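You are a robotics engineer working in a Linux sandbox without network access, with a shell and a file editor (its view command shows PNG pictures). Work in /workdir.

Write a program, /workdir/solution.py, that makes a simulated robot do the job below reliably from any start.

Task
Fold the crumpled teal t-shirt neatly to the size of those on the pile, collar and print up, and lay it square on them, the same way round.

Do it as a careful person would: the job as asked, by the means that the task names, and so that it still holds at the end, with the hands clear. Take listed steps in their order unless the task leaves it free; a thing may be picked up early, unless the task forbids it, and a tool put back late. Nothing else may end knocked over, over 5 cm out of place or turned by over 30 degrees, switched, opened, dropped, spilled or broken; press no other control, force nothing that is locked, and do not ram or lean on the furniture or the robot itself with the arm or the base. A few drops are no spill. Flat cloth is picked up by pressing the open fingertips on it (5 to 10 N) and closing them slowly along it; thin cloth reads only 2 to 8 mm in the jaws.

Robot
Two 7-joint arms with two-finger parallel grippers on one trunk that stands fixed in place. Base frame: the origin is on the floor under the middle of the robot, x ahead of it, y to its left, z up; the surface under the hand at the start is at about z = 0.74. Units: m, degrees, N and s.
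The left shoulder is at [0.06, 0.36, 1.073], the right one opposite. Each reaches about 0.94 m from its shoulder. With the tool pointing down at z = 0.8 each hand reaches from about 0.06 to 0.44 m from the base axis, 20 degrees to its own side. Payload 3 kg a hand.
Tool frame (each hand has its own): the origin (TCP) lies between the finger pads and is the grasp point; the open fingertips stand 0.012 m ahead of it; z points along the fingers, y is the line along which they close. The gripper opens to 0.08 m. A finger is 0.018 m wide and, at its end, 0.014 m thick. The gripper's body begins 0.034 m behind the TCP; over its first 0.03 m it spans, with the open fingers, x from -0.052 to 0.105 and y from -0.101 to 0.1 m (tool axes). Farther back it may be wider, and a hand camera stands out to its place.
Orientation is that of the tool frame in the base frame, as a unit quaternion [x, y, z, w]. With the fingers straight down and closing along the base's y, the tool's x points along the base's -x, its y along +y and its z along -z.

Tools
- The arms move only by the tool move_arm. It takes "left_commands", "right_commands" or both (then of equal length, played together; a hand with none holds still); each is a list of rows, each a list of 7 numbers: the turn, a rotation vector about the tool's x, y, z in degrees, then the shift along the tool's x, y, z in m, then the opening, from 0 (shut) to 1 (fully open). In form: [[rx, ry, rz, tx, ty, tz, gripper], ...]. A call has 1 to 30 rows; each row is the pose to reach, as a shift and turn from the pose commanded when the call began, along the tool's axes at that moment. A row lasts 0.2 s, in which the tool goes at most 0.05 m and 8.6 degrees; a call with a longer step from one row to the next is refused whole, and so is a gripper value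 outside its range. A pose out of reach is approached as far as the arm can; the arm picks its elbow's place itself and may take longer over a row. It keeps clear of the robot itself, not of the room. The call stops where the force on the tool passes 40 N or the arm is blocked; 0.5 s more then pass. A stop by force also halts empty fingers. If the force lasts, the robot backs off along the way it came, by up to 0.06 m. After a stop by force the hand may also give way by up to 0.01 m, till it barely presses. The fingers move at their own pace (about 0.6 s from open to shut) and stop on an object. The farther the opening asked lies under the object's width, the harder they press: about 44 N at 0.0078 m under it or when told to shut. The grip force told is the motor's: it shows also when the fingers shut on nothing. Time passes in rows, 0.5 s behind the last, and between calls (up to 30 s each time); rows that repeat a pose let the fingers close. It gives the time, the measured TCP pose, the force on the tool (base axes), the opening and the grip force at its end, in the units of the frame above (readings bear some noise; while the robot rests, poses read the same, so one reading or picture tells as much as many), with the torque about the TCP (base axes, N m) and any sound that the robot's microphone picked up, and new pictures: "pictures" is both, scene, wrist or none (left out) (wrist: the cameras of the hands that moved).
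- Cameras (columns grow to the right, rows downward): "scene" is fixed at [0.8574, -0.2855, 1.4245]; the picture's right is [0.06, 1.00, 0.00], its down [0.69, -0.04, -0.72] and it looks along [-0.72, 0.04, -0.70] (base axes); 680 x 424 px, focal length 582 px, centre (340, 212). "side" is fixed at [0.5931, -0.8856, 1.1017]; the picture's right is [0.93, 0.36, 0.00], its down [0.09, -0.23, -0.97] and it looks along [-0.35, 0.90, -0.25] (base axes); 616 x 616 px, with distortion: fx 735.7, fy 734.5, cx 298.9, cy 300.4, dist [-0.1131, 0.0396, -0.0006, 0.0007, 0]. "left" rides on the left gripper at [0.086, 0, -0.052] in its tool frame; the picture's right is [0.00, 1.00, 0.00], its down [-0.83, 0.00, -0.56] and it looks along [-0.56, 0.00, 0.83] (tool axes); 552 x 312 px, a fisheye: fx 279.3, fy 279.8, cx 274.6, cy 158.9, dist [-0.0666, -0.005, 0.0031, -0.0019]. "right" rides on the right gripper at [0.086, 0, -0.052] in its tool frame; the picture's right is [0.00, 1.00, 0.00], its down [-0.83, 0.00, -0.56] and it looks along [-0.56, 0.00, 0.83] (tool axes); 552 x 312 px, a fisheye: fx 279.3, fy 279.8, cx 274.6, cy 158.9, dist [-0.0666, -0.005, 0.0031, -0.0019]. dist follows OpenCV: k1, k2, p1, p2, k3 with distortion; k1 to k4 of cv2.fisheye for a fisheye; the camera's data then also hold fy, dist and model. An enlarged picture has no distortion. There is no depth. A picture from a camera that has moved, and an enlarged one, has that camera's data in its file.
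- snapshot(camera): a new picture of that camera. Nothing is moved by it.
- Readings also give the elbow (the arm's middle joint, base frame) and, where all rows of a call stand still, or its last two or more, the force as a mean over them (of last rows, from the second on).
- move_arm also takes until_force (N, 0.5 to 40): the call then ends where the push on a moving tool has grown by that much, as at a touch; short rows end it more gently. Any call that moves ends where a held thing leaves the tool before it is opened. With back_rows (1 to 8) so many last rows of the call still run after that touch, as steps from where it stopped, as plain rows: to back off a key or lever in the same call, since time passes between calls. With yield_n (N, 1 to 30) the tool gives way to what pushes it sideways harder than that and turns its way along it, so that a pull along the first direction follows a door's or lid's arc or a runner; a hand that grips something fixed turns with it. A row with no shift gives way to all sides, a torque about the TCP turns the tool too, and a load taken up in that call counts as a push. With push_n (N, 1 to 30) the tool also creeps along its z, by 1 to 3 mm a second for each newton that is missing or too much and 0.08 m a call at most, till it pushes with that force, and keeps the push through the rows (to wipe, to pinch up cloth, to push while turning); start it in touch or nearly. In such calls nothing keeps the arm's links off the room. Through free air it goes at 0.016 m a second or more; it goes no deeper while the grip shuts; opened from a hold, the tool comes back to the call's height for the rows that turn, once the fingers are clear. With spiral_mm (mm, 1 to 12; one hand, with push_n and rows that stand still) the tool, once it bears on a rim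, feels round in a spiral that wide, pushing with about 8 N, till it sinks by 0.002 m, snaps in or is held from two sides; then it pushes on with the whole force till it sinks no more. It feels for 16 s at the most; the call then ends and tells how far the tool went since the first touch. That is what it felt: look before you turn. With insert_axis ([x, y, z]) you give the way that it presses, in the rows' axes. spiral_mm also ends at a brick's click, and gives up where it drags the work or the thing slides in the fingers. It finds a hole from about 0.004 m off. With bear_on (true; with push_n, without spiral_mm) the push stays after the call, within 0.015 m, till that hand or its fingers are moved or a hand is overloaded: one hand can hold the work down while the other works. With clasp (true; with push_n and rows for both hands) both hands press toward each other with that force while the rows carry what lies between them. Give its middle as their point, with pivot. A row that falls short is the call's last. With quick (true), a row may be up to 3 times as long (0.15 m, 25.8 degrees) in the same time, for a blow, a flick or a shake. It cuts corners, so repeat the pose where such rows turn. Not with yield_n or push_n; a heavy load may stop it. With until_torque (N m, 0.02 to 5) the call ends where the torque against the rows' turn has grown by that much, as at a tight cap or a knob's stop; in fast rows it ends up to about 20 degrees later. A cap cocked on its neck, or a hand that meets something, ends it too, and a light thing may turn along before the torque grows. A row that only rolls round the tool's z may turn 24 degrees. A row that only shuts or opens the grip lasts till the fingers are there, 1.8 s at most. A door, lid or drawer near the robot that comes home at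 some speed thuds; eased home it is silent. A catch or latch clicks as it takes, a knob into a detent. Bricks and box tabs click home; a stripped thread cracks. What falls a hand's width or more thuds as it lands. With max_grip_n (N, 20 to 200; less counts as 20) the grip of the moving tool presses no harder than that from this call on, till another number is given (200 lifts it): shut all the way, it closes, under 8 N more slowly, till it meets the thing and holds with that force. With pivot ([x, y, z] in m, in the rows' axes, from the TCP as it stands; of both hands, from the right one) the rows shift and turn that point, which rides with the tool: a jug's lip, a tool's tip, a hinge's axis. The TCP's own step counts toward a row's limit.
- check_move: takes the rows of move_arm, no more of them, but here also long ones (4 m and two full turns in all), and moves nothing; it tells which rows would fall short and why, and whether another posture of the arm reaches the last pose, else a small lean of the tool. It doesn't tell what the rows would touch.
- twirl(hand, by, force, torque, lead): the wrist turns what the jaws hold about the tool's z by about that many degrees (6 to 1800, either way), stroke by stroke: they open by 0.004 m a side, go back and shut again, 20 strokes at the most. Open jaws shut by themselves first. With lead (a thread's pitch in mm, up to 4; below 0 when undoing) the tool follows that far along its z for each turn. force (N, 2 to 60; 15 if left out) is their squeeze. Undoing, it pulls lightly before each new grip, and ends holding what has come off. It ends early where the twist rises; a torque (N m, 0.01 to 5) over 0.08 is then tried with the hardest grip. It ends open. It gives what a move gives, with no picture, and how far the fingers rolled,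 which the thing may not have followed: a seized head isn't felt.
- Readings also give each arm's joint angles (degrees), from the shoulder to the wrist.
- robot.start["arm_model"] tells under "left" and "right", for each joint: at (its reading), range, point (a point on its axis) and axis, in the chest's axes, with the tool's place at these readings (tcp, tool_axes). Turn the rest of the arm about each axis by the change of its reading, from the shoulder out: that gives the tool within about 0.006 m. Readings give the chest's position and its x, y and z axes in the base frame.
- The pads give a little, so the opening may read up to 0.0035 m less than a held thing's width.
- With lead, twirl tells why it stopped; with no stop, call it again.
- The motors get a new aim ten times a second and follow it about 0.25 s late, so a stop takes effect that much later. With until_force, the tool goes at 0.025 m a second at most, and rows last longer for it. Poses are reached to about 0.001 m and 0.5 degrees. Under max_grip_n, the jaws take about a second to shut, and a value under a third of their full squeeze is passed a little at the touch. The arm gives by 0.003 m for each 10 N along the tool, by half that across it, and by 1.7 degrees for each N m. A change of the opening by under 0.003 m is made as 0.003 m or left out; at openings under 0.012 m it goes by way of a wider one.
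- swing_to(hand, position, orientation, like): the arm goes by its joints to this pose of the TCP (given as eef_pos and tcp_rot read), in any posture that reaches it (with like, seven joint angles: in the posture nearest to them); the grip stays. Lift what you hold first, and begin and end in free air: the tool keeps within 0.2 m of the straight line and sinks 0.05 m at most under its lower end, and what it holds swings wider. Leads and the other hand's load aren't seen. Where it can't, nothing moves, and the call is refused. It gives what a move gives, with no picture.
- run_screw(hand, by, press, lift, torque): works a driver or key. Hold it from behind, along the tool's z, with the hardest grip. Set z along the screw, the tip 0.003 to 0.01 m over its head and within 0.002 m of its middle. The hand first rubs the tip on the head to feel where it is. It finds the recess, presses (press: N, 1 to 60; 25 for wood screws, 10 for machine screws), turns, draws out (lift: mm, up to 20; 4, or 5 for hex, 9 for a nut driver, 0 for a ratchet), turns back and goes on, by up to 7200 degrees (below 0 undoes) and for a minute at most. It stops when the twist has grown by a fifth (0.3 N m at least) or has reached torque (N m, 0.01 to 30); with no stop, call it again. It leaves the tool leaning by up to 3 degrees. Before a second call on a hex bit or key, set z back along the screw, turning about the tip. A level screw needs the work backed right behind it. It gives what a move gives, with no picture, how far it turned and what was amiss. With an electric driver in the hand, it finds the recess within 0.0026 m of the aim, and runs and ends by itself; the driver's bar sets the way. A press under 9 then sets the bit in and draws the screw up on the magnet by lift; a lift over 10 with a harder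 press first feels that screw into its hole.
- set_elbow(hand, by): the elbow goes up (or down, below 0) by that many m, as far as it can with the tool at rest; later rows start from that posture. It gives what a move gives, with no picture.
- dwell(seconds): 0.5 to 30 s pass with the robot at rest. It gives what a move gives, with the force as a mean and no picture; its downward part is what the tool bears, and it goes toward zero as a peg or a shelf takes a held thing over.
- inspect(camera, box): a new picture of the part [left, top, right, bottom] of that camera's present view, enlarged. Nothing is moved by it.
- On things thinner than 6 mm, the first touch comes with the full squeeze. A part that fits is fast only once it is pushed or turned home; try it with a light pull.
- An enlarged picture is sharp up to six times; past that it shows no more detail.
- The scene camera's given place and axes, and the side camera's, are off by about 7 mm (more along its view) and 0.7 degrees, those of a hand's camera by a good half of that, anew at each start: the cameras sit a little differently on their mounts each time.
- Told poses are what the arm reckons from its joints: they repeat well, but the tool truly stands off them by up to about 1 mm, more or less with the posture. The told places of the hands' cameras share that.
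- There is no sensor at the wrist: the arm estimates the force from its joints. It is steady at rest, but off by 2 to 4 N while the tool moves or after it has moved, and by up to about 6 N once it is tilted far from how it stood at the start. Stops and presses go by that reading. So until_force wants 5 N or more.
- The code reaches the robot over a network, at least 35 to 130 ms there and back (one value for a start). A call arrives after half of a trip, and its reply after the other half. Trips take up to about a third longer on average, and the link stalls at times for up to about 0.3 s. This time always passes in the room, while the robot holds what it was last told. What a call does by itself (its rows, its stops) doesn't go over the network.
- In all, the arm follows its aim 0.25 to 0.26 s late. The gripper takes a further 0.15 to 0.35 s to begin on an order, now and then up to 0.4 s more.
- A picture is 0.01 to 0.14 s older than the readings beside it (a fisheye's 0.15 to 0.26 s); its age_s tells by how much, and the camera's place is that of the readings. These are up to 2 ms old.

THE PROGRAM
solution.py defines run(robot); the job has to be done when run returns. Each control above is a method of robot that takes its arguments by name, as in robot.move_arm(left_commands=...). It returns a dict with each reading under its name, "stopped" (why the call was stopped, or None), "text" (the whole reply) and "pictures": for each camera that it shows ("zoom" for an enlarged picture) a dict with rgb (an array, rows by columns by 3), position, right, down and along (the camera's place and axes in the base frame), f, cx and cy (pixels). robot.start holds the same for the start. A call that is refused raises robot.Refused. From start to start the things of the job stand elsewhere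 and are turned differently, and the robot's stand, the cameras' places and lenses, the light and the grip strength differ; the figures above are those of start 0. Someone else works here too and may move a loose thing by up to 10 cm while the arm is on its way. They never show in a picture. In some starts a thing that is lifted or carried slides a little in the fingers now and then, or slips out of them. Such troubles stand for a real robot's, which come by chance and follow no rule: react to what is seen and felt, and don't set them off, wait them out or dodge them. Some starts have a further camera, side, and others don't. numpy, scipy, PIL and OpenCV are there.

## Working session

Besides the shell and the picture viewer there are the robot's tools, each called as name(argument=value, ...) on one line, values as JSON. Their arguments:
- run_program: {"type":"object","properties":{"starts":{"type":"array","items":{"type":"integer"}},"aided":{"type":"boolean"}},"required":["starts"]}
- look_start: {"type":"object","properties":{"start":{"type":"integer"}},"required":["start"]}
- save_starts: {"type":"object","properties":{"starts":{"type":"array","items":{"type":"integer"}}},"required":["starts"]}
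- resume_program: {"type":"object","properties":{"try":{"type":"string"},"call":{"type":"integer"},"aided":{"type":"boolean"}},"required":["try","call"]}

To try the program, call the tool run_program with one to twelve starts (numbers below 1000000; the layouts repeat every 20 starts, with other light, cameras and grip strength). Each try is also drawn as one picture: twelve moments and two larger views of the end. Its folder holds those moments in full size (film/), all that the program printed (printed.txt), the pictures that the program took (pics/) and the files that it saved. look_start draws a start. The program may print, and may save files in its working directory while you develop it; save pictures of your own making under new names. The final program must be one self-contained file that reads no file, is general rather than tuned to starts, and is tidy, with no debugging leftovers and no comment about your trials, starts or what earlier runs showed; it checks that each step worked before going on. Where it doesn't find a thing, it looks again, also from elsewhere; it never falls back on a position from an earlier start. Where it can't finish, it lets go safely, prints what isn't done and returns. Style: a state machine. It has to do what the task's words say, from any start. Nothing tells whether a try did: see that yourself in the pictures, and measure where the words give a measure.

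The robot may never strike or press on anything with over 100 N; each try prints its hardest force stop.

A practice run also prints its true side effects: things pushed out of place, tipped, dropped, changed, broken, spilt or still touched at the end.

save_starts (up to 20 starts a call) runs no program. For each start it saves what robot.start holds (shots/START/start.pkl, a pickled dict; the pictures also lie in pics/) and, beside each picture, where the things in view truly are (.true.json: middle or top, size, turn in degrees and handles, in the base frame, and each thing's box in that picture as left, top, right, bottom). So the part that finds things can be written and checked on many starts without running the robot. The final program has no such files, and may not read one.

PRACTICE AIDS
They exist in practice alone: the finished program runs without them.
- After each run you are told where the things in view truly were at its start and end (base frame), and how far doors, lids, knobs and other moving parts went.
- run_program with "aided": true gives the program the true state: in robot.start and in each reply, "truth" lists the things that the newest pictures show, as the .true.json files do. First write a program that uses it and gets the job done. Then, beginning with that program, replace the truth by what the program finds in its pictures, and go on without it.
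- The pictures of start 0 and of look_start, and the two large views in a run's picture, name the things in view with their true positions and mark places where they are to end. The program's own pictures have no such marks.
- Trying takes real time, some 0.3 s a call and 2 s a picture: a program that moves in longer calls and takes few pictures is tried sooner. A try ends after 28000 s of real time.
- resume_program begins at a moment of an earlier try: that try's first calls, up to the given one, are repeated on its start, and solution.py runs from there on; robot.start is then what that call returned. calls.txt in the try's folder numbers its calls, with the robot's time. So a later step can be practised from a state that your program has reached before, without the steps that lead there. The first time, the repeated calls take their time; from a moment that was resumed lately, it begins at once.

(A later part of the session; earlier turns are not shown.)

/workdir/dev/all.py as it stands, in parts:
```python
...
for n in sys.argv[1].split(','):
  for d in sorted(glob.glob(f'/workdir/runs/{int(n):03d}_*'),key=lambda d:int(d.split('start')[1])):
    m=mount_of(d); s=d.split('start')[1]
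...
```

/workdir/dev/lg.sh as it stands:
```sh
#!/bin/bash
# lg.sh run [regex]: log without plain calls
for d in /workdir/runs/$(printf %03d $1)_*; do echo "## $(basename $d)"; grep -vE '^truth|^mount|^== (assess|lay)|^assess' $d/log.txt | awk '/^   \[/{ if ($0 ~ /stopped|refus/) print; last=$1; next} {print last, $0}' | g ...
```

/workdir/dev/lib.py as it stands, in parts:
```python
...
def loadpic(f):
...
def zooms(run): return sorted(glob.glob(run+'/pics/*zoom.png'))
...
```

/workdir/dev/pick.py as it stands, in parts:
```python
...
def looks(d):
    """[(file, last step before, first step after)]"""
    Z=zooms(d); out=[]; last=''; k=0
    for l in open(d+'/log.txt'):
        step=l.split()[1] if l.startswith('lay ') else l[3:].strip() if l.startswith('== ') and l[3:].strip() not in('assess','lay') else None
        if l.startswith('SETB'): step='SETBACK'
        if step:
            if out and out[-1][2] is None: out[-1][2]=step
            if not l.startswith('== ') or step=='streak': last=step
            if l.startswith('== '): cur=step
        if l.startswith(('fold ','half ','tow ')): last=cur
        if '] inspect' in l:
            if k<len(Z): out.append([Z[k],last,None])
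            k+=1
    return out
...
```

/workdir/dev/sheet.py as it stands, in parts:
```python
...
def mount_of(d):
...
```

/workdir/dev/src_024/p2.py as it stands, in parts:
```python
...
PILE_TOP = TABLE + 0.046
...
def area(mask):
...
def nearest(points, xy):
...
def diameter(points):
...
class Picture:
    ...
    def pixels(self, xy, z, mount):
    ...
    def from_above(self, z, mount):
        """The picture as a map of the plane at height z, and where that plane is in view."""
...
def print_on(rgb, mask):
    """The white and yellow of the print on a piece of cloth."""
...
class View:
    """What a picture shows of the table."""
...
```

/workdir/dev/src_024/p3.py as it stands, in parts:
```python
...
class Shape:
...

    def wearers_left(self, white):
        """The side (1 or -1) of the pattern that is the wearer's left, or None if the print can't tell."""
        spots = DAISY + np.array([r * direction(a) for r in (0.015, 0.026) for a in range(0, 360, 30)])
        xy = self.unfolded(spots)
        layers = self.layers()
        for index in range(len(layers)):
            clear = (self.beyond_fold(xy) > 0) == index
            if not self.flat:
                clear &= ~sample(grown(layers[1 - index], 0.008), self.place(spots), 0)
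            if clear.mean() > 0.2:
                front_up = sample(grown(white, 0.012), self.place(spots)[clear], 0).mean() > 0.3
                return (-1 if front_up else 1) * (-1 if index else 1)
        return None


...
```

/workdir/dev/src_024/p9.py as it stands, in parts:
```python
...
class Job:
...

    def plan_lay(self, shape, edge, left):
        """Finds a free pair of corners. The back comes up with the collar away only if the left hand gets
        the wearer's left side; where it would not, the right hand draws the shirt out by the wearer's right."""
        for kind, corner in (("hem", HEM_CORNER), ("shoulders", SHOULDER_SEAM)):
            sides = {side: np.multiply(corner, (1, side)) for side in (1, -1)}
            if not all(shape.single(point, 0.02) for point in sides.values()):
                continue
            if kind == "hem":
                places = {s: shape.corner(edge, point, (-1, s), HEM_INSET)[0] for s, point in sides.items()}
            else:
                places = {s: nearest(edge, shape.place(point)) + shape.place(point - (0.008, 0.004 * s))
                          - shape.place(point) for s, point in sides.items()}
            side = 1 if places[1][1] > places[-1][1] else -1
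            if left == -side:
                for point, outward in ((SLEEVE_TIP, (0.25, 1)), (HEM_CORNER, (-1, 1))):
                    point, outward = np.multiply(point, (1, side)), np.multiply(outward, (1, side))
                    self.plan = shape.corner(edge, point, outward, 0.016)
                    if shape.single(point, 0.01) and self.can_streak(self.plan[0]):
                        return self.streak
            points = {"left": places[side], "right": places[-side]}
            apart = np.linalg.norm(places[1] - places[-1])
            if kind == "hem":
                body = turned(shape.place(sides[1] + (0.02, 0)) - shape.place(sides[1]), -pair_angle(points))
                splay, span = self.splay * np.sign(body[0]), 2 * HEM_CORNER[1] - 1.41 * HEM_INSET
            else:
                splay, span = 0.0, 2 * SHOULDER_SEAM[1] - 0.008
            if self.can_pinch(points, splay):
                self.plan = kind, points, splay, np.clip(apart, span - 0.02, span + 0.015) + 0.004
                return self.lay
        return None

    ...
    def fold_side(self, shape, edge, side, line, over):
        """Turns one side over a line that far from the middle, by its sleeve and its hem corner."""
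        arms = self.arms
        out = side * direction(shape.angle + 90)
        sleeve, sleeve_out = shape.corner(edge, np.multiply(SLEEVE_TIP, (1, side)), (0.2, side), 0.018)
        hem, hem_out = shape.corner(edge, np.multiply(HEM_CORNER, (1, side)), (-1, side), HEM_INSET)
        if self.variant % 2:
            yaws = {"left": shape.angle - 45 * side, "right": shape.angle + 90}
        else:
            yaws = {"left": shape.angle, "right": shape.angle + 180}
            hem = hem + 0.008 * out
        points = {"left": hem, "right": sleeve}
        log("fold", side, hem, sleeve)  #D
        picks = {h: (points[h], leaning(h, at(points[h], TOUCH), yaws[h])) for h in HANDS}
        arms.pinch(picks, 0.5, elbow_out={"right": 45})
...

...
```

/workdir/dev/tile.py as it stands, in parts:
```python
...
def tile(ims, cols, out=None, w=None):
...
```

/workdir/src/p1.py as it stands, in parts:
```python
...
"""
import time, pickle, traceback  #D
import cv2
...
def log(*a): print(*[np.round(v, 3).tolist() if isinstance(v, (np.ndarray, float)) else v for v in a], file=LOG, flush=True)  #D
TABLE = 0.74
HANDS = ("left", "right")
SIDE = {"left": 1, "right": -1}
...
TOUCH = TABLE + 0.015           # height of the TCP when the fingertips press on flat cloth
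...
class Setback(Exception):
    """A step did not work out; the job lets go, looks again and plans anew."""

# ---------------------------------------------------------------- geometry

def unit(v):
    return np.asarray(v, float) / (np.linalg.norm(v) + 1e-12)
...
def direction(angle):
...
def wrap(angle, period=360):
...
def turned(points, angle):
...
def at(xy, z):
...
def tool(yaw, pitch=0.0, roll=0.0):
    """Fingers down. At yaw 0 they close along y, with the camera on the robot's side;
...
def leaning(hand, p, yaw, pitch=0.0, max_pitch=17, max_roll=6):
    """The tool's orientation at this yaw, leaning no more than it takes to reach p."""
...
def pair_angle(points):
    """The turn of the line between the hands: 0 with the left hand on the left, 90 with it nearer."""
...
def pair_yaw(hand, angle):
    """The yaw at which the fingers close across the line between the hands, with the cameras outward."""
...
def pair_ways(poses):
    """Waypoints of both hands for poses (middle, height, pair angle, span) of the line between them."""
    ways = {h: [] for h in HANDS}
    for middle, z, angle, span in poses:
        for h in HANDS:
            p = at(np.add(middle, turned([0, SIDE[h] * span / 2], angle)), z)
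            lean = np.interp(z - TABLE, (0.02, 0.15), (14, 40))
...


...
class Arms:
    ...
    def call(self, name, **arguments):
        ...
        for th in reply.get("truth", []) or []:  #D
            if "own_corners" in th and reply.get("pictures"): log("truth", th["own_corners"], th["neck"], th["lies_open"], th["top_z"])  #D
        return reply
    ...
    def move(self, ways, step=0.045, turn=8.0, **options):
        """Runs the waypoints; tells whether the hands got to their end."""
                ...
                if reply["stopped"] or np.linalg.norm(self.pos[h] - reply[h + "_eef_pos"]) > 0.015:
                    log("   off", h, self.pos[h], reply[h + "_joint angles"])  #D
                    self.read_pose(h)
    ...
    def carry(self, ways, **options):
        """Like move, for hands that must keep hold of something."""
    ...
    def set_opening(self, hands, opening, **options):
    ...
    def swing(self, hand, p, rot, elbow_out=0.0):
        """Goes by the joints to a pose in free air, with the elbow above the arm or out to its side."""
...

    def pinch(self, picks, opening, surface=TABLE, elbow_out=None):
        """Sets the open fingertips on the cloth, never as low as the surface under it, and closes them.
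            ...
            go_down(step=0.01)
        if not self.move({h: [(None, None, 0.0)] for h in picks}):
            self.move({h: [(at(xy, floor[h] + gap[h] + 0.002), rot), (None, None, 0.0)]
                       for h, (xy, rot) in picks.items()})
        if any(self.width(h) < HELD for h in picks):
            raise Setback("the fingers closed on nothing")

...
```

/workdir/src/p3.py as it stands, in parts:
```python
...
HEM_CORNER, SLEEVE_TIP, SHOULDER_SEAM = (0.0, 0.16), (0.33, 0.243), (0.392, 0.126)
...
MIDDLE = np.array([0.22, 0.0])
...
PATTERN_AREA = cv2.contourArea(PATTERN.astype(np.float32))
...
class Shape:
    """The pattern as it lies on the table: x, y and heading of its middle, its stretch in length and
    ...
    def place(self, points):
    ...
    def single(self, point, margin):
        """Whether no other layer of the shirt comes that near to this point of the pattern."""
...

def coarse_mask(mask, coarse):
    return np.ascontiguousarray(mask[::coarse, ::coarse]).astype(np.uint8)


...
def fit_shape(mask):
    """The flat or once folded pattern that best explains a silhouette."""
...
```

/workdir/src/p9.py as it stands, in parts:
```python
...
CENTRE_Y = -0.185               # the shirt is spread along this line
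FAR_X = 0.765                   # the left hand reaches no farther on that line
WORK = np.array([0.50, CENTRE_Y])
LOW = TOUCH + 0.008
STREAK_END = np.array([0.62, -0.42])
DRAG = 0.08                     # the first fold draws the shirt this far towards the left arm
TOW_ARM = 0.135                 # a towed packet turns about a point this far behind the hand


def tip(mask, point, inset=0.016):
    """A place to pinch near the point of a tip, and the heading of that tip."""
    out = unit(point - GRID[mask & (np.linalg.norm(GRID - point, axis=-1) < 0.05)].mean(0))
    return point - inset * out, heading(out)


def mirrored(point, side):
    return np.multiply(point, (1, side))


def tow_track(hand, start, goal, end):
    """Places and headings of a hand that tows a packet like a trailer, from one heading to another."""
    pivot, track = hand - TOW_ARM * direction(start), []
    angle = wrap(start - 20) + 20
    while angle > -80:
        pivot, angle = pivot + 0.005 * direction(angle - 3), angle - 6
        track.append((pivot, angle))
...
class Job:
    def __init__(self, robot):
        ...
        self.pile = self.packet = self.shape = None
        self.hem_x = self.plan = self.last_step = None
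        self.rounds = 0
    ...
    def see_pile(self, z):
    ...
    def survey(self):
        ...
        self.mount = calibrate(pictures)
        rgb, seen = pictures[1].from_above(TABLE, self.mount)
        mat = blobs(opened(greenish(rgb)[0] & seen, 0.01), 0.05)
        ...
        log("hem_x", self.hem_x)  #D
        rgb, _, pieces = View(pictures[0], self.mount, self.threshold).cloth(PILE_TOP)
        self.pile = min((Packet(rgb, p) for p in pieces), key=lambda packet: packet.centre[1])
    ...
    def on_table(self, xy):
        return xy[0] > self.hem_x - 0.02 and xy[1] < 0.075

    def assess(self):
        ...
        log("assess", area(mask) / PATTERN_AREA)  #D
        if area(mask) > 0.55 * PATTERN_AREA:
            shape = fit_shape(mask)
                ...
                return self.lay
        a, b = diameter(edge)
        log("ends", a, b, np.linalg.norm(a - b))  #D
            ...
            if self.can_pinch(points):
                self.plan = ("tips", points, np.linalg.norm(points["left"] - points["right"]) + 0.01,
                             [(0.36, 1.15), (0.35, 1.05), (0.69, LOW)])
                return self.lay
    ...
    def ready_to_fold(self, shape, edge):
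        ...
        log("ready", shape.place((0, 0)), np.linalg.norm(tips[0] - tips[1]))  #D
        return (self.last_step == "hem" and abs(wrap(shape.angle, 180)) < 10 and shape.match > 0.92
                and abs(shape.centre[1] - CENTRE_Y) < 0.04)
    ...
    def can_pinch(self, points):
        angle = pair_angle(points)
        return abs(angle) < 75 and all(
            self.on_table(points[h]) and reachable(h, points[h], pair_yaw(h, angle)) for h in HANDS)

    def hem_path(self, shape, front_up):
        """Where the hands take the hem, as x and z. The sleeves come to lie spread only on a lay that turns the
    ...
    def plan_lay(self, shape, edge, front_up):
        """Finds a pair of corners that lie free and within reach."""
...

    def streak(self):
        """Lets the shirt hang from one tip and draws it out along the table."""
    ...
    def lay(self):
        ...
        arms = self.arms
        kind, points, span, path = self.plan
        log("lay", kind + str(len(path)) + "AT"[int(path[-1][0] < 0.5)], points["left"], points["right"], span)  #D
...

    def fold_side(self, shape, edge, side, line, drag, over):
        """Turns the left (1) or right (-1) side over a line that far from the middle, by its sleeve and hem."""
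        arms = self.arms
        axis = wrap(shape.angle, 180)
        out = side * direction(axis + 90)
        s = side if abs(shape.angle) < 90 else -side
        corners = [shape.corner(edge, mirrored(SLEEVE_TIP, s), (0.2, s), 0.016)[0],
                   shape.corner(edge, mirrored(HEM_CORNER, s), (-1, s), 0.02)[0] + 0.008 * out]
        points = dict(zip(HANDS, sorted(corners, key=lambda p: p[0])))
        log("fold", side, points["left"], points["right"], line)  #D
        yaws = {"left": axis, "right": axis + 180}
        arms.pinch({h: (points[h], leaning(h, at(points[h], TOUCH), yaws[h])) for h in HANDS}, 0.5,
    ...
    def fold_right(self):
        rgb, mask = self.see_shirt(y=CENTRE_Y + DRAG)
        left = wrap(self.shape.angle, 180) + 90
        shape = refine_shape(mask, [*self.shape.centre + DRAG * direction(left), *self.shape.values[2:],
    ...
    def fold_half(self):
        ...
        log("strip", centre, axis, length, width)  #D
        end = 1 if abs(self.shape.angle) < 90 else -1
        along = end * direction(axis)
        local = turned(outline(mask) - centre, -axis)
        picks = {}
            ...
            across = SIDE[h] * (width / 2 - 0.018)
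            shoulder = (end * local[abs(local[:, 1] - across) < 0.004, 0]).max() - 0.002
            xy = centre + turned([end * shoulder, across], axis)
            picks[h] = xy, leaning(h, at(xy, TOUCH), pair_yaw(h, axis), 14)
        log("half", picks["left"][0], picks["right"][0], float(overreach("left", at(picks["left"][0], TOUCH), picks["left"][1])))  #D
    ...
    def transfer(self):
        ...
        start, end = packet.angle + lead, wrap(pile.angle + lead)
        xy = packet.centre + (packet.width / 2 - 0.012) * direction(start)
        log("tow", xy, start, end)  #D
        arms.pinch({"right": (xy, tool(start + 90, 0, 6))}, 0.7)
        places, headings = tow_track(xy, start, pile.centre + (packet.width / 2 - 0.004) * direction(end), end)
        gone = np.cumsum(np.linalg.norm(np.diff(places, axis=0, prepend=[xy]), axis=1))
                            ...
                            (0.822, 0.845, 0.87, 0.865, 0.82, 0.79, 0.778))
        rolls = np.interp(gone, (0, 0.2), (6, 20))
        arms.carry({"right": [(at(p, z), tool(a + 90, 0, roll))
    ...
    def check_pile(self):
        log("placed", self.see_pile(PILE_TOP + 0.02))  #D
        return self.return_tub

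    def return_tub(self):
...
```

```bash
cd /workdir; python3 - <<'E'
p=open('/workdir/src/p3.py').read()
old=open('/workdir/dev/src_024/p3.py').read()
a=old.index("\n    def wearers_left"); b=old.index("\n\ndef coarse_mask")
i=p.index("\n\ndef coarse_mask")
p=p[:i]+old[a:b]+p[i:]
open('/workdir/src/p3.py','w').write(p)

p=open('/workdir/src/p1.py').read()
p=p.replace('''log("   off", h, self.pos[h], reply[h + "_joint angles"])''','''log("off", h, self.pos[h], reply[h + "_eef_pos"], reply[h + "_joint angles"], reply["text"][:reply["text"].find("time_s")][:200].replace("\\n", " "))''')
p=p.replace('''

# ---------------------------------------------------------------- geometry''','''

class Missed(Setback):
    """A pinch took nothing; the cloth lies much as before."""


# ---------------------------------------------------------------- geometry''',1)
p=p.replace('raise Setback("the fingers closed on nothing")','raise Missed("the fingers closed on nothing")')
open('/workdir/src/p1.py','w').write(p)

p=open('/workdir/src/p9.py').read()
p=p.replace("FAR_X = 0.765                   # the left hand reaches no farther on that line\n","HEM_X = 0.355                   # with its hem here\n")
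p=p.replace("STREAK_END = np.array([0.62, -0.42])\n","STREAK_END = np.array([0.62, -0.42])\nSWAP_END = np.array([0.505, 0.0])\n")
p=p.replace('''TOW_ARM = 0.135                 # a towed packet turns about a point this far behind the hand
''','''TOW_ARM = 0.135                 # a towed packet turns about a point this far behind the hand


def along_centre(*steps):
    return [(x, CENTRE_Y, z, 0) for x, z in steps]


# How both hands lay the shirt down: x, y, z and pair angle of the line between them.
# The sleeves only come to lie spread on a lay that turns the shirt over, so the hem's way first
# brushes it along the table in the other direction.
LAYS = {
    "tips": along_centre((0.36, 1.15), (0.35, 1.05), (0.69, LOW)),
    "shoulders": along_centre((0.34, 1.18), (0.32, 1.12), (0.715, 0.79), (0.735, LOW)),
    "hem": along_centre((0.36, 1.22), (0.34, 1.17), (0.60, 0.93), (0.74, 1.22), (0.80, 1.17),
                        (HEM_X + 0.05, 0.795), (HEM_X + 0.018, LOW)),
    "swap": [(0.52, -0.24, 1.21, 35), (0.51, -0.29, 1.05, 45), (0.505, -0.13, 0.88, 70),
             (0.505, -0.04, 0.79, 92), (*SWAP_END - (0, 0.015), LOW, 92)],
}
''')
p=p.replace("self.hem_x = self.plan = self.last_step = None","self.plan = self.last_step = None")
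a=p.index("        rgb, seen = pictures[1].from_above(TABLE"); b=p.index("        rgb, _, pieces = View(pictures[0]")
p=p[:a]+p[b:]
p=p.replace("return xy[0] > self.hem_x - 0.02 and xy[1] < 0.075","return xy[0] > 0.30 and xy[1] < 0.075")
a=p.index("        if area(mask) > 0.55"); b=p.index("        a, b = diameter(edge)")
p=p[:a]+'''        if self.last_step == "swap":
            if self.plan_lay(Shape([*SWAP_END - (0, MIDDLE[0]), -90, 1, 1]), edge, 1):
                return self.lay
        elif area(mask) > 0.55 * PATTERN_AREA:
            shape = fit_shape(mask)
            left = shape.wearers_left(print_on(rgb, mask))
            log("shape", shape.values, shape.match, left)  #D
            if shape.flat and left == 1 and self.ready_to_fold(shape, edge):
                self.shape, self.plan = shape, edge
                return self.fold_left
            if shape.match > 0.885 and self.plan_lay(shape, edge, left):
                return self.lay
'''+p[b:]
p=p.replace('''                self.plan = ("tips", points, np.linalg.norm(points["left"] - points["right"]) + 0.01,
                             [(0.36, 1.15), (0.35, 1.05), (0.69, LOW)])''','''                self.plan = "tips", points, np.linalg.norm(points["left"] - points["right"]) + 0.01''')
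p=p.replace("abs(wrap(shape.angle, 180)) < 10","abs(shape.angle) < 10")
p=p.replace("return abs(angle) < 75 and all(","return -105 < angle < 75 and all(")
a=p.index("    def hem_path"); b=p.index("    def streak")
p=p[:a]+'''    def plan_lay(self, shape, edge, left):
        """Finds a pair of corners that lie free and within reach. The back comes up with the collar away only
        if the left hand gets the wearer's left side; where it can't, the hem is put down for a swap of hands."""
        for kind, corner in (("hem", HEM_CORNER), ("shoulders", SHOULDER_SEAM)):
            sides = {side: mirrored(corner, side) for side in (1, -1)}
            if not all(shape.single(point, 0.02) for point in sides.values()):
                continue
            if kind == "hem":
                places = {s: shape.corner(edge, point, (-1, s), 0)[0] + shape.place(point + (0.006, -0.014 * s))
                          - shape.place(point) for s, point in sides.items()}
                span = 2 * HEM_CORNER[1] - 0.028
            else:
                places = {s: nearest(edge, shape.place(point)) + shape.place(point - (0.008, 0.004 * s))
                          - shape.place(point) for s, point in sides.items()}
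                span = 2 * SHOULDER_SEAM[1] - 0.008
            span = np.clip(np.linalg.norm(places[1] - places[-1]), span - 0.02, span + 0.015) + 0.004
            for side in (left or 1, -(left or 1)):
                points = {"left": places[side], "right": places[-side]}
                if self.can_pinch(points):
                    self.plan = "swap" if kind == "hem" and left == -side else kind, points, span
                    return True
        return False

'''+p[b:]
a=p.index("        kind, points, span, path = self.plan"); b=p.index("    def fold_side")
p=p[:a]+'''        kind, points, span = self.plan
        log("lay", kind, points["left"], points["right"], span)  #D
        self.last_step = kind
        angle = pair_angle(points)
        middle, apart = (points["left"] + points["right"]) / 2, np.linalg.norm(points["left"] - points["right"])
        arms.pinch({h: (points[h], leaning(h, at(points[h], TOUCH), pair_yaw(h, angle))) for h in HANDS},
                   0.5 if kind == "shoulders" else 0.55)
        path = np.array([(*pose, span) for pose in LAYS[kind]])
        lifted = (*middle, TABLE + 0.1, angle, min(apart, span))
        arms.carry(pair_ways(np.linspace(lifted, path[0], 5)))
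        for leg in np.split(path[1:], np.flatnonzero(path[1:, 2] > 1.2) + 1):
            arms.call("dwell", seconds=0.5)
            arms.carry(pair_ways(leg))
        arms.set_opening(HANDS, 0.35)
        ahead = unit(path[-1, :2] - path[-2, :2])
        arms.move({h: [(arms.pos[h] + at(0.022 * ahead, 0.002),), (arms.pos[h] + at(0.03 * ahead, 0.05),)]
                   for h in HANDS})
        return self.assess

'''+p[b:]
p=p.replace('''        axis = wrap(shape.angle, 180)
        out = side * direction(axis + 90)
        s = side if abs(shape.angle) < 90 else -side
        corners = [shape.corner(edge, mirrored(SLEEVE_TIP, s), (0.2, s), 0.016)[0],
                   shape.corner(edge, mirrored(HEM_CORNER, s), (-1, s), 0.02)[0] + 0.008 * out]
        points = dict(zip(HANDS, sorted(corners, key=lambda p: p[0])))
''','''        out = side * direction(shape.angle + 90)
        points = {"left": shape.corner(edge, mirrored(HEM_CORNER, side), (-1, side), 0.02)[0] + 0.008 * out,
                  "right": shape.corner(edge, mirrored(SLEEVE_TIP, side), (0.2, side), 0.016)[0]}
''').replace('yaws = {"left": axis, "right": axis + 180}','yaws = {"left": shape.angle, "right": shape.angle + 180}')
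p=p.replace("left = wrap(self.shape.angle, 180) + 90","left = self.shape.angle + 90")
p=p.replace('''        end = 1 if abs(self.shape.angle) < 90 else -1
        along = end * direction(axis)
''','''        along = direction(axis)
''').replace('''            shoulder = (end * local[abs(local[:, 1] - across) < 0.004, 0]).max() - 0.002
            xy = centre + turned([end * shoulder, across], axis)
''','''            xy = centre + turned([local[abs(local[:, 1] - across) < 0.004, 0].max() - 0.010, across], axis)
''')
open('/workdir/src/p9.py','w').write(p)
p=open('/workdir/src/p1.py').read()
p=p.replace("(middle, height, pair angle, span)","(x, y, z, pair angle, span)").replace("for middle, z, angle, span in poses:","for x, y, z, angle, span in poses:").replace("p = at(np.add(middle, turned([0, SIDE[h] * span / 2], angle)), z)","p = at((x, y) + turned([0, SIDE[h] * span / 2], angle), z)")
open('/workdir/src/p1.py','w').write(p)
E
cd dev; python3 mk.py 25:0:128 24:18:70 24:6:70 24:13:70 -- 'ROUNDS=3'
```

```text
25:0:128 dwell 244.5 fold_half
24:18:70 dwell 133.2 assess
24:6:70 dwell 141.9 assess
24:13:70 dwell 139.6 assess
```

resume_program(try="runs/025_start0", call=128, aided=true)

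```text
start 0: the program ran to its end; ended at 348 s after 51 calls; force stops 0; side effects: none; picture: runs/027_start0/film.png
truly, at the start (base frame, m): teal t-shirt middle [0.447, -0.359, 0.772], its own corners (two of the hem, then the upper outer ends) [[0.526, -0.354, 0.741], [0.454, -0.363, 0.741], [0.398, -0.261, 0.741], [0.502, -0.436, 0.741]], the middle of its top edge [0.363, -0.337, 0.745], 20% lying open; washing tub middle [0.595, -0.02, 0.775], turned 17.0 degrees
truly, at the end (base frame, m): teal t-shirt middle [0.482, -0.788, 0.803], its own corners (two of the hem, then the upper outer ends) [[0.578, -0.756, 0.799], [0.561, -0.8, 0.789], [0.498, -0.747, 0.802], [0.493, -0.806, 0.797]], the middle of its top edge [0.579, -0.804, 0.789], 26% lying open; washing tub middle [0.597, -0.019, 0.775], turned 17.0 degrees
```

resume_program(try="runs/024_start18", call=70, aided=true)

```text
start 18: the program ran to its end; ended at 382 s after 120 calls; force stops 0; side effects: none; picture: runs/028_start18/film.png
truly, at the start (base frame, m): teal t-shirt middle [0.453, -0.341, 0.772], its own corners (two of the hem, then the upper outer ends) [[0.374, -0.345, 0.741], [0.446, -0.336, 0.741], [0.503, -0.439, 0.741], [0.398, -0.264, 0.741]], the middle of its top edge [0.537, -0.363, 0.745], 20% lying open; washing tub middle [0.634, -0.004, 0.775], turned 10.0 degrees; folded t-shirt middle [0.461, -0.748, 0.777], turned -93.0 degrees; folded t-shirt middle [0.471, -0.748, 0.756], turned -95.0 degrees; pile board middle [0.466, -0.744, 0.743], turned -94.0 degrees
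truly, at the end (base frame, m): teal t-shirt middle [0.448, -0.765, 0.803], its own corners (two of the hem, then the upper outer ends) [[0.553, -0.741, 0.793], [0.54, -0.802, 0.79], [0.448, -0.73, 0.816], [0.473, -0.734, 0.806]], the middle of its top edge [0.542, -0.789, 0.789], 26% lying open; washing tub middle [0.637, -0.004, 0.775], turned 9.0 degrees
```

```bash
cd /workdir; dev/lg.sh 27; dev/lg.sh 28; cd dev; python3 all.py 27,28 300 5 '(0.25,0.82,-0.46,0.12)'
```

```text
## 027_start0
 == fold_half
[131] strip [0.506, -0.101] 1.736 0.437 0.181
[131] half [0.7, -0.022] [0.702, -0.167] 0.0
[143] == transfer
[151] pile c[0.485, -0.778] a0.0 0.214x0.176 fill0.94 print[-0.035, -0.002]
[151] packet c[0.45, -0.105] a-180.0 0.204x0.178 fill0.96 print[-0.037, -0.003]
[151] tow [0.45, -0.028] -270.0 -90.0
[162] == check_pile
[166] placed c[0.486, -0.79] a0.0 0.204x0.196 fill0.92 print[-0.032, -0.012]
[166] == return_tub
[179] tub back [0.598, -0.021] 16.504 0.285 0.216
## 028_start18
[73] shape [0.535, -0.188, 0.371, 0.984, 0.996] 0.927 -1
[73] lay swap [0.329, -0.043] [0.318, -0.324] 0.285
[91] lay hem [0.634, 0.008] [0.362, 0.003] 0.276
[111] shape [0.56, -0.189, -1.846, 0.971, 0.998] 0.975 1
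[111] ready [0.347, -0.182] 0.481
[111] == fold_left
[111] fold 1 [0.367, -0.039] [0.672, 0.038] 0.09
[122] == fold_right
[127] shape [0.562, -0.103, -3.9, 0.995, 0.998, 87.467, 0.085] 0.972
[127] fold -1 [0.354, -0.239] [0.652, -0.336] 0.09
[138] == fold_half
[143] strip [0.554, -0.119] -2.822 0.433 0.178
[143] half [0.756, -0.057] [0.742, -0.199] 0.009
[155] == transfer
[163] pile c[0.458, -0.748] a-2.7 0.215x0.176 fill0.93 print[-0.036, 0.0]
[163] packet c[0.497, -0.115] a172.1 0.210x0.185 fill0.91 print[-0.045, -0.007]
[163] tow [0.508, -0.036] 82.093 -92.663
[173] == check_pile
[177] placed c[0.457, -0.766] a-2.9 0.207x0.204 fill0.92 print[-0.045, -0.014]
[177] == return_tub
[190] tub back [0.636, -0.006] 9.462 0.286 0.217
```

View /workdir/dev/t.png

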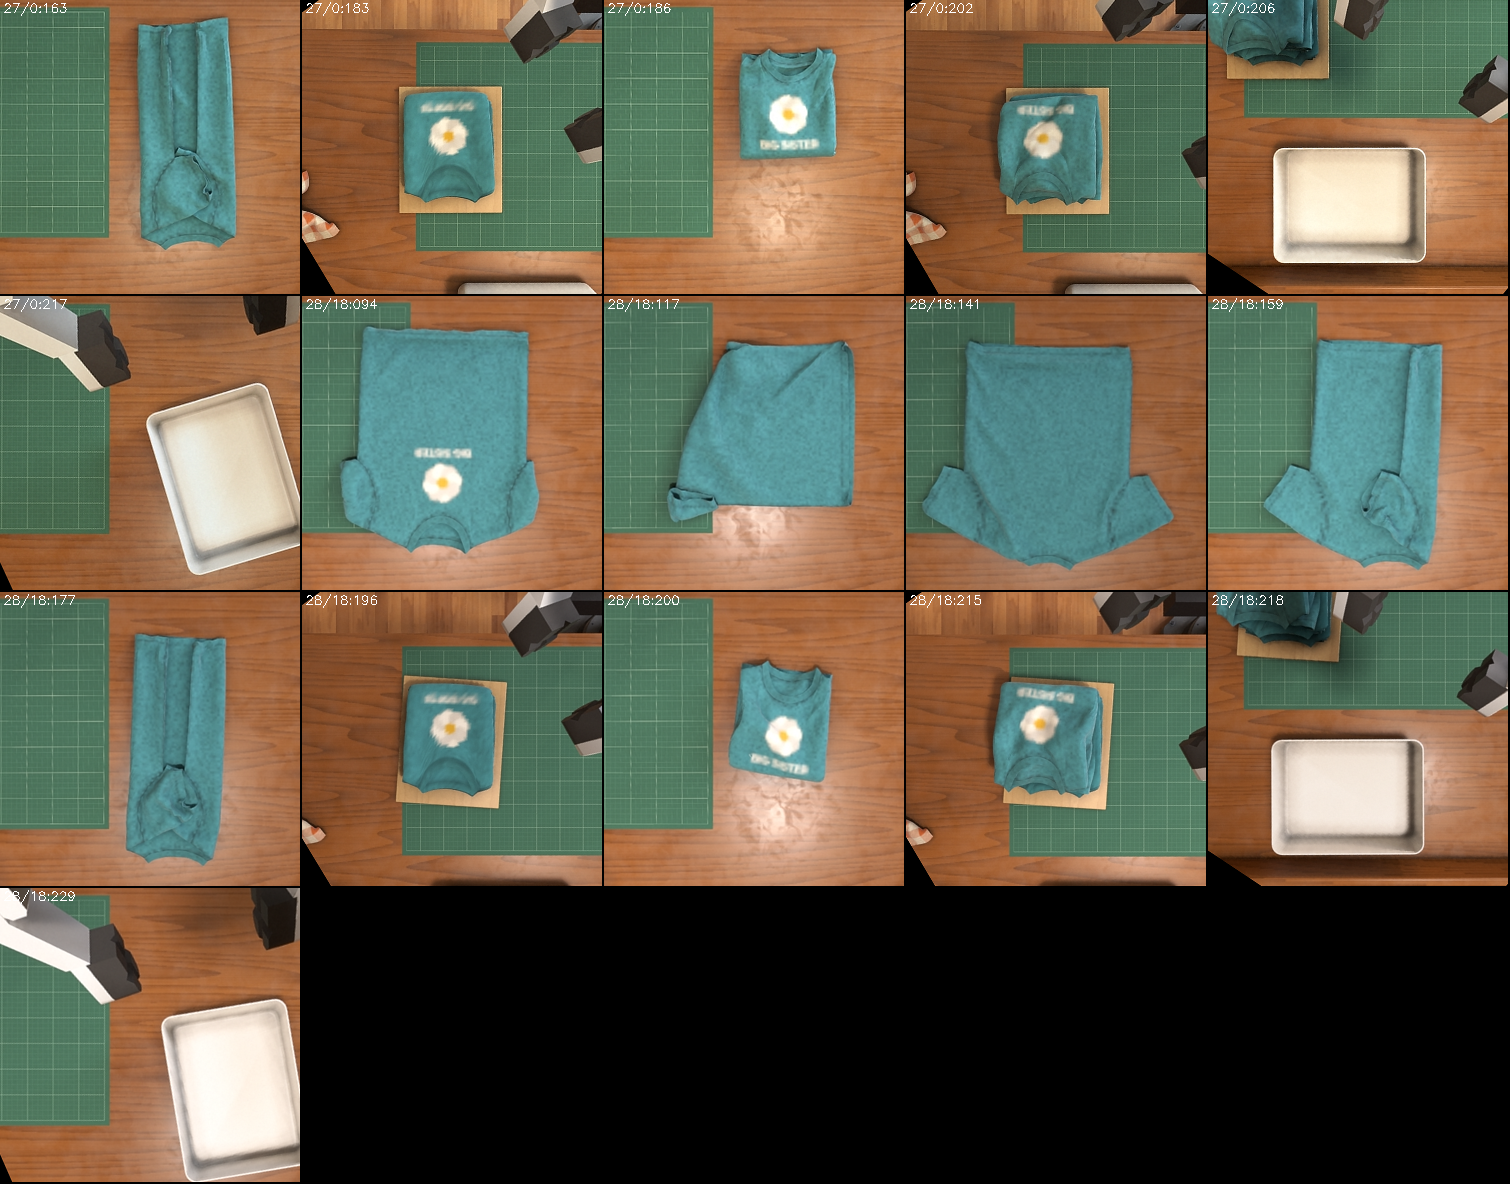

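```bash
cd /workdir; python3 - <<'E'
import cv2,numpy as np
ims=[]
for f in ['runs/027_start0/pics/186_zoom.png','runs/027_start0/pics/202_zoom.png','runs/027_start0/pics/183_zoom.png','runs/028_start18/pics/215_zoom.png']:
    im=cv2.imread(f); print(im.shape); ims.append(im)
import glob
print(sorted(glob.glob('runs/027_start0/pics/*'))[-12:]); print(cv2.imread('runs/027_start0/film.png').shape, cv2.imread(sorted(glob.glob('runs/027_start0/film/*'))[-1]).shape)
E
grep truth runs/027_start0/log.txt; cat runs/027_start0/pics/202_zoom.true.json 2>/dev/null | head -c 1500
```

```text
(552, 552, 3)
(552, 552, 3)
(552, 552, 3)
(552, 552, 3)
['runs/027_start0/pics/163_zoom.json', 'runs/027_start0/pics/163_zoom.png', 'runs/027_start0/pics/183_zoom.json', 'runs/027_start0/pics/183_zoom.png', 'runs/027_start0/pics/186_zoom.json', 'runs/027_start0/pics/186_zoom.png', 'runs/027_start0/pics/202_zoom.json', 'runs/027_start0/pics/202_zoom.png', 'runs/027_start0/pics/206_zoom.json', 'runs/027_start0/pics/206_zoom.png', 'runs/027_start0/pics/217_zoom.json', 'runs/027_start0/pics/217_zoom.png']
(1000, 1280, 3) (400, 640, 3)
truth [[0.301, -0.134, 0.76], [0.295, -0.084, 0.761], [0.617, -0.129, 0.759], [0.631, -0.056, 0.764]] [0.716, -0.087, 0.742] 0.52 0.767
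truth [[0.358, -0.135, 0.755], [0.354, -0.084, 0.758], [0.446, -0.145, 0.756], [0.446, -0.086, 0.745]] [0.363, -0.094, 0.754] 0.26 0.778
truth [[0.358, -0.135, 0.755], [0.354, -0.084, 0.758], [0.446, -0.145, 0.756], [0.446, -0.086, 0.745]] [0.363, -0.094, 0.754] 0.26 0.778
truth [[0.578, -0.756, 0.799], [0.561, -0.8, 0.789], [0.498, -0.747, 0.802], [0.493, -0.806, 0.797]] [0.579, -0.804, 0.789] 0.26 0.831
truth [[0.578, -0.756, 0.799], [0.561, -0.8, 0.789], [0.498, -0.747, 0.802], [0.493, -0.806, 0.797]] [0.579, -0.804, 0.789] 0.26 0.831
truth [[0.578, -0.756, 0.799], [0.561, -0.8, 0.789], [0.498, -0.747, 0.802], [0.493, -0.806, 0.797]] [0.579, -0.804, 0.789] 0.26 0.831
```

View /workdir/runs/027_start0/film.png

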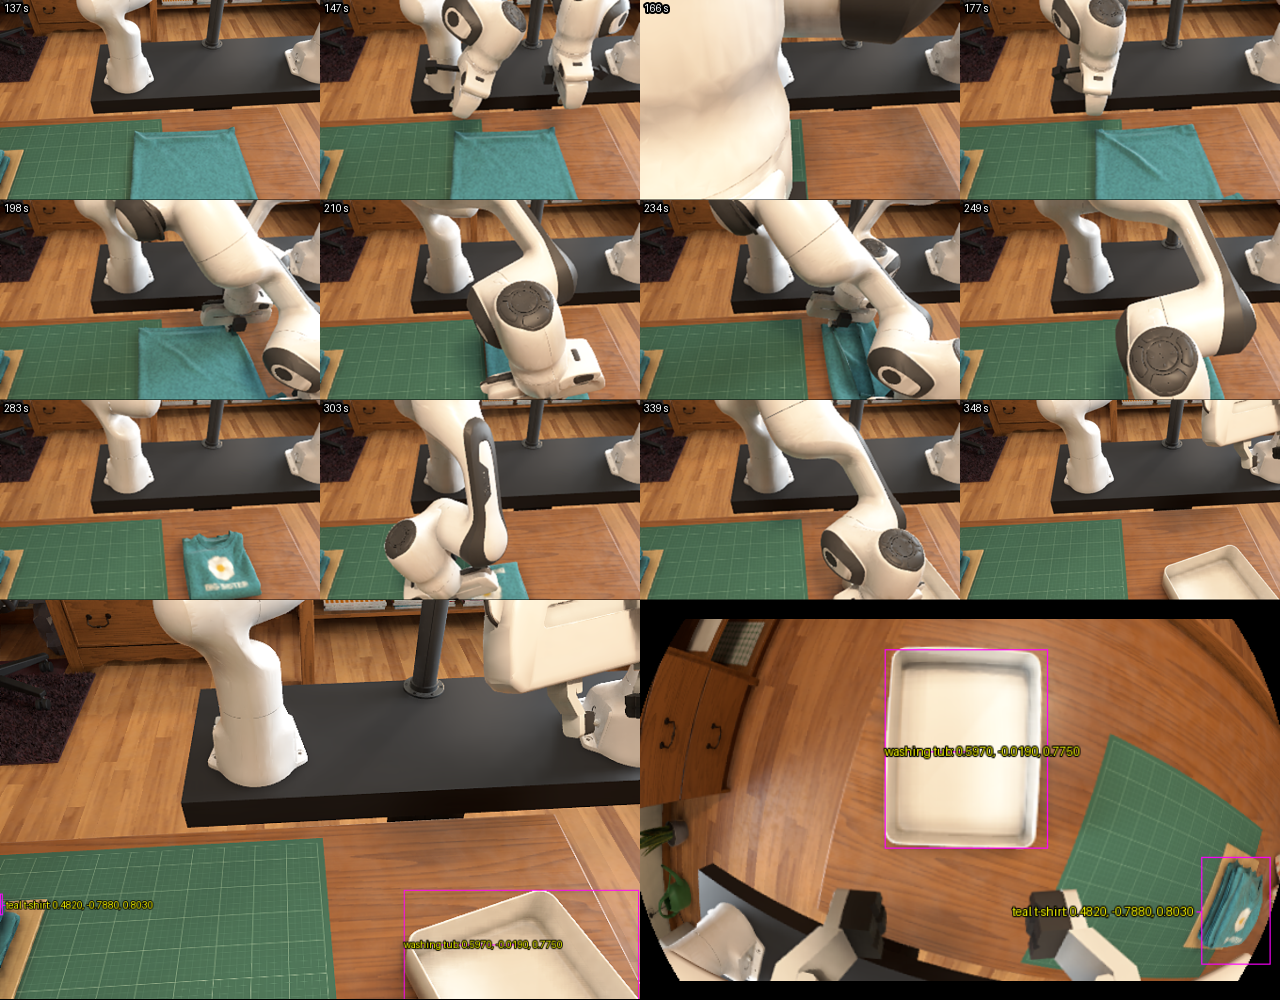

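```bash
cd /workdir; sed -n '/^tow/,/== check_pile/p' runs/027_start0/log.txt | cut -c1-120;  sed -n '/^tow/,/== check_pile/p' runs/028_start18/log.txt | cut -c1-120; sed -n '/^half/,/== transfer/p' runs/028_start18/log.txt | cut -c1-150
python3 - <<'E'
import cv2,numpy as np
ims=[cv2.imread(f) for f in ['/workdir/runs/027_start0/pics/186_zoom.png','/workdir/runs/027_start0/pics/202_zoom.png','/workdir/runs/028_start18/pics/215_zoom.png']]
cs=[]
for im,(cx,cy) in zip(ims,[(276,300),(276,276),(276,276)]):
    cs.append(cv2.resize(im[cy-130:cy+130,cx-130:cx+130],(480,480),interpolation=cv2.INTER_CUBIC))
cv2.imwrite('/workdir/dev/t.png',np.hstack(cs))
E
```

```text
tow [0.45, -0.028] -270.0 -90.0
   [152] swing_to 1s t=289.7  r:[0.45, -0.028, 0.91] F[-1, 0, 0] w28.1
   [153] move_arm 1s t=291.0  r:[0.45, -0.028, 0.788] F[-1, -2, 0] w56.2
   [154] move_arm 3s t=292.2  r:[0.45, -0.027, 0.768] F[0, 0, -1] w56.2
   [155] move_arm 3s t=293.0  r:[0.45, -0.028, 0.762] F[-1, 0, 0] w56.2
   [156] move_arm 3s t=293.8  r:[0.45, -0.028, 0.76] F[-2, 0, 0] w56.2
   [157] move_arm 3s t=294.6  r:[0.45, -0.028, 0.758] F[-2, -1, 2] w56.2
   [158] move_arm 10s t=296.5  r:[0.451, -0.028, 0.76] F[0, -1, 4] w6.7
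   [159] move_arm 31s t=303.1  r:[0.555, -0.31, 0.778] F[1, 0, -1] w6.7
   [160] move_arm 33s t=309.7  r:[0.487, -0.847, 0.828] F[-1, 2, 0] w6.7
   [161] move_arm 5s t=310.6  r:[0.487, -0.862, 0.82] F[-2, 2, 0] w6.7
   [162] move_arm 8s t=312.3  r:[0.487, -0.863, 0.82] F[-1, 1, 0] w48.5
== check_pile
tow [0.508, -0.036] 82.093 -92.663
   [164] swing_to 1s t=326.9  r:[0.508, -0.036, 0.91] F[-1, -2, 1] w27.9
   [165] move_arm 1s t=328.3  r:[0.508, -0.036, 0.787] F[-1, -1, 1] w56.1
   [166] move_arm 2s t=329.4  r:[0.508, -0.036, 0.767] F[-2, -1, 2] w56.1
   [167] move_arm 4s t=330.4  r:[0.508, -0.036, 0.761] F[-1, -1, 2] w56.1
   [168] move_arm 3s t=331.2  r:[0.508, -0.036, 0.759] F[-1, -1, 2] w56.1
   [169] move_arm 4s t=332.0  r:[0.508, -0.036, 0.758] F[0, -1, 3] w56.1
   [170] move_arm 8s t=333.4  r:[0.509, -0.036, 0.76] F[-1, -3, 8] w6.5
   [171] move_arm 36s t=340.0  r:[0.573, -0.342, 0.779] F[-1, 0, 0] w6.5
   [172] move_arm 33s t=346.6  r:[0.451, -0.837, 0.824] F[0, 0, 1] w6.5
   [173] move_arm 8s t=348.3  r:[0.451, -0.837, 0.824] F[-1, -1, 0] w48.3
== check_pile
half [0.756, -0.057] [0.742, -0.199] 0.009
   [144] swing_to 2s t=286.0  r:[0.743, -0.199, 0.91] F[-1, 0, 0] w27.9
   [145] swing_to 3s t=290.0  l:[0.756, -0.058, 0.91] F[1, 1, 1] w28.6
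   [146] move_arm 3s t=291.5  l:[0.757, -0.057, 0.788] F[2, 0, 0] w43.9 r:[0.742, -0.199, 0.785] F[0, -1, 1] w43.9
   [147] move_arm 6s t=292.7  l:[0.757, -0.057, 0.769] F[3, 0, 0] w43.9 r:[0.742, -0.199, 0.765] F[-1, -1, 0] w43.9
   [148] move_arm 7s t=294.2  l:[0.757, -0.057, 0.763] F[1, 1, 2] w43.9 r:[0.742, -0.199, 0.76] F[0, 0, 1] w43.9
   [149] move_arm 3s t=295.1  l:[0.757, -0.057, 0.762] F[0, 1, 4] w43.9 r:[0.742, -0.199, 0.759] F[0, 0, 3] w43.9
   [150] move_arm 3s t=295.9  l:[0.757, -0.057, 0.762] F[0, 2, 6] w44.2 r:[0.742, -0.199, 0.758] F[-1, 0, 6] w43.9
   [151] move_arm 8s t=297.8  l:[0.757, -0.057, 0.76] F[0, 1, 4] w2.0 r:[0.742, -0.199, 0.758] F[-2, 0, 6] w2.0
   [152] move_arm 13s t=299.7  l:[0.726, -0.055, 0.939] F[2, 0, 0] w2.0 r:[0.711, -0.198, 0.94] F[-1, -1, -1] w2.0
   [153] move_arm 27s t=305.0  l:[0.43, -0.038, 0.783] F[2, 1, 0] w2.0 r:[0.414, -0.182, 0.785] F[0, 0, 0] w2.0
   [154] move_arm 5s t=306.2  l:[0.43, -0.039, 0.783] F[2, 1, 0] w27.9 r:[0.414, -0.182, 0.785] F[-1, 0, -1] w27.9
   [155] move_arm 11s t=308.9  l:[0.377, -0.036, 0.858] F[2, 0, 0] w27.9 r:[0.361, -0.18, 0.86] F[-1, -1, 0] w27.9
== transfer
```

View /workdir/dev/t.png

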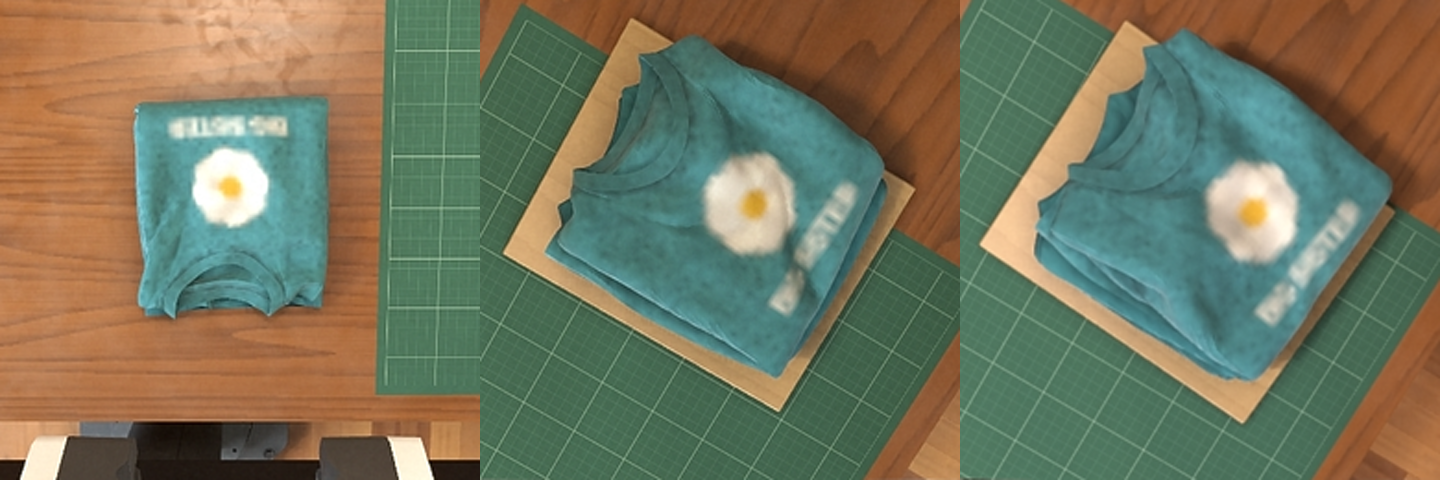

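```bash
cd /workdir; python3 - <<'E'
p=open('/workdir/src/p1.py').read()
p=p.replace('''log("truth", th["own_corners"], th["neck"], th["lies_open"], th["top_z"])  #D''','''log("truth", json.dumps({k: th[k] for k in ("own_corners", "neck", "top_z", "corners", "centre")}))  #D
            if th["name"] == "folded t-shirt" and reply.get("pictures"): log("truthpile", th["centre"], th["size"], th["yaw"])  #D''').replace("import time, pickle, traceback","import time, pickle, traceback, json")
p=p.replace("def pinch(self, picks, opening, surface=TABLE, elbow_out=None):","def pinch(self, picks, opening, surface=TABLE, elbow_out=None, slide=None):")
p=p.replace('''        if not self.move({h: [(None, None, 0.0)] for h in picks}):
''','''        if slide is not None:
            self.move({h: [(self.pos[h] + at(slide, 0), None, 0.15)] for h in picks}, step=0.004)
        if not self.move({h: [(None, None, 0.0)] for h in picks}):
''')
open('/workdir/src/p1.py','w').write(p)
p=open('/workdir/src/p9.py').read()
p=p.replace("xy = packet.centre + (packet.width / 2 - 0.012) * direction(start)","xy = packet.centre + (packet.width / 2 - P['inset']) * direction(start)")
p=p.replace('''arms.pinch({"right": (xy, tool(start + 90, 0, 6))}, 0.7)
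''','''arms.pinch({"right": (xy, tool(start + 90, 0, P['roll']))}, P['op'], slide=-P['slide'] * direction(start) if P['slide'] else None)
        xy = arms.pos["right"][:2]
''').replace("(packet.width / 2 - 0.004) * direction(end)","(packet.width / 2 - P['end']) * direction(end)").replace("(0, 0.2), (6, 20))","(0, 0.2), (P['roll'], 20))")
p=p.replace('''        log("placed", self.see_pile(PILE_TOP + 0.02))  #D
''','''        log("placed", self.see_pile(PILE_TOP + 0.02))  #D
        closeups(self)  #D
''')
open('/workdir/src/p9.py','w').write(p)
E
cat >> src/p8.py <<'E'
P = dict(inset=0.012, op=0.7, slide=0, roll=6, end=0.017)  #D
def closeups(job):  #D
    c = job.pile.centre; ims = []  #D
    for off, z, yaw, pitch in (((0.0, 0.27), 0.99, 90 + 180, 22), ((0.27, 0.02), 1.0, 180, 16)):  #D
        try:  #D
            rot = tool(yaw, pitch - 14) if yaw == 180 else tool(-90, pitch)  #D
            job.arms.swing("right", at(c + off, z + 0.03) - rot.apply([0.086, 0, -0.052]), rot); job.arms.call("dwell", seconds=0.5)  #D
            job.arms.call("inspect", camera="right", box=[176, 60, 376, 260])  #D
        except Setback as s: log("closeup failed", str(s))  #D
E
cat > dev/fin.py <<'E'
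# fin.py runs(comma) [w] [cols]: end views and true end measures
from lib import *
import lib; lib.VERB=False
from sheet import mount_of
import re
w=int(sys.argv[2]) if len(sys.argv)>2 else 300; cols=int(sys.argv[3]) if len(sys.argv)>3 else 4; what=sys.argv[4] if len(sys.argv)>4 else 'pt12'
ims=[]
def ortho(f,m,c,a,z,txt):
    P=loadpic(f); s=np.linspace(-0.15,0.15,w); g=c+turned(np.stack(np.meshgrid(-s,-s,indexing='ij'),-1),a)
    uv=P.pixels(g,z,m).astype(np.float32); im=cv2.remap(P.data['rgb'][:,:,::-1],uv[...,0],uv[...,1],cv2.INTER_CUBIC).copy()
    k=w/0.3; cv2.rectangle(im,(int(w/2-k*0.088),int(w/2-k*0.107)),(int(w/2+k*0.088),int(w/2+k*0.107)),(255,255,255),1)
    cv2.putText(im,txt,(3,12),0,0.42,(255,255,255),1); return im
def pose(l):
    g=re.search(r'c(\[.*?\]) a(\S+)',l); return np.array(eval(g[1])),float(g[2])
for n in sys.argv[1].split(','):
  for d in sorted(glob.glob(f'/workdir/runs/{int(n):03d}_*'),key=lambda d:int(d.split('start')[1])):
    m=mount_of(d); s=d.split('start')[1]; Z=zooms(d); k=-1; T=None; pk=pl=pile=None
    for l in open(d+'/log.txt'):
        if '] inspect' in l: k+=1
        if l.startswith('truth {'): T=json.loads(l[6:])
        if l.startswith('pile '): pile=pose(l)
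        if l.startswith('packet '): pk=(k,pose(l),T,l.strip())
        if l.startswith('placed '): pl=(k,T,l.strip())
    if not pl: print(n,s,'not placed'); continue
    def loc(T,c,a):
        if not T: return ''
        f=lambda p:(1000*turned(np.array(p)[...,:2]-c,-a)).round().astype(int).tolist()
        return f"mid{f(T['centre'])} neck{f(T['neck'])} hem{f(T['own_corners'][:2])} corners{f(T['corners'])} top{T['top_z']}"
    print(f'{n}/{s}',pk[3][7:],'\n   before',loc(pk[2],*pk[1]),'\n   after ',loc(pl[1],*pile))
    if 'p' in what: ims.append(ortho(Z[pk[0]],m,*pk[1],0.765,f'{n}/{s} packet'))
    if 't' in what: ims.append(ortho(Z[pl[0]],m,*pile,0.808,f'{n}/{s} placed'))
    for j in (1,2):
        if str(j) in what and pl[0]+j<len(Z): ims.append(cv2.resize(cv2.imread(Z[pl[0]+j]),(w,w),interpolation=cv2.INTER_AREA))
tile(ims,cols,'/workdir/dev/t.png')
E
cd dev; python3 mk.py 28:18:155 -- 'STOP=lambda j,n: n=="return_tub"'
```

```text
28:18:155 move_arm 308.9 transfer
```

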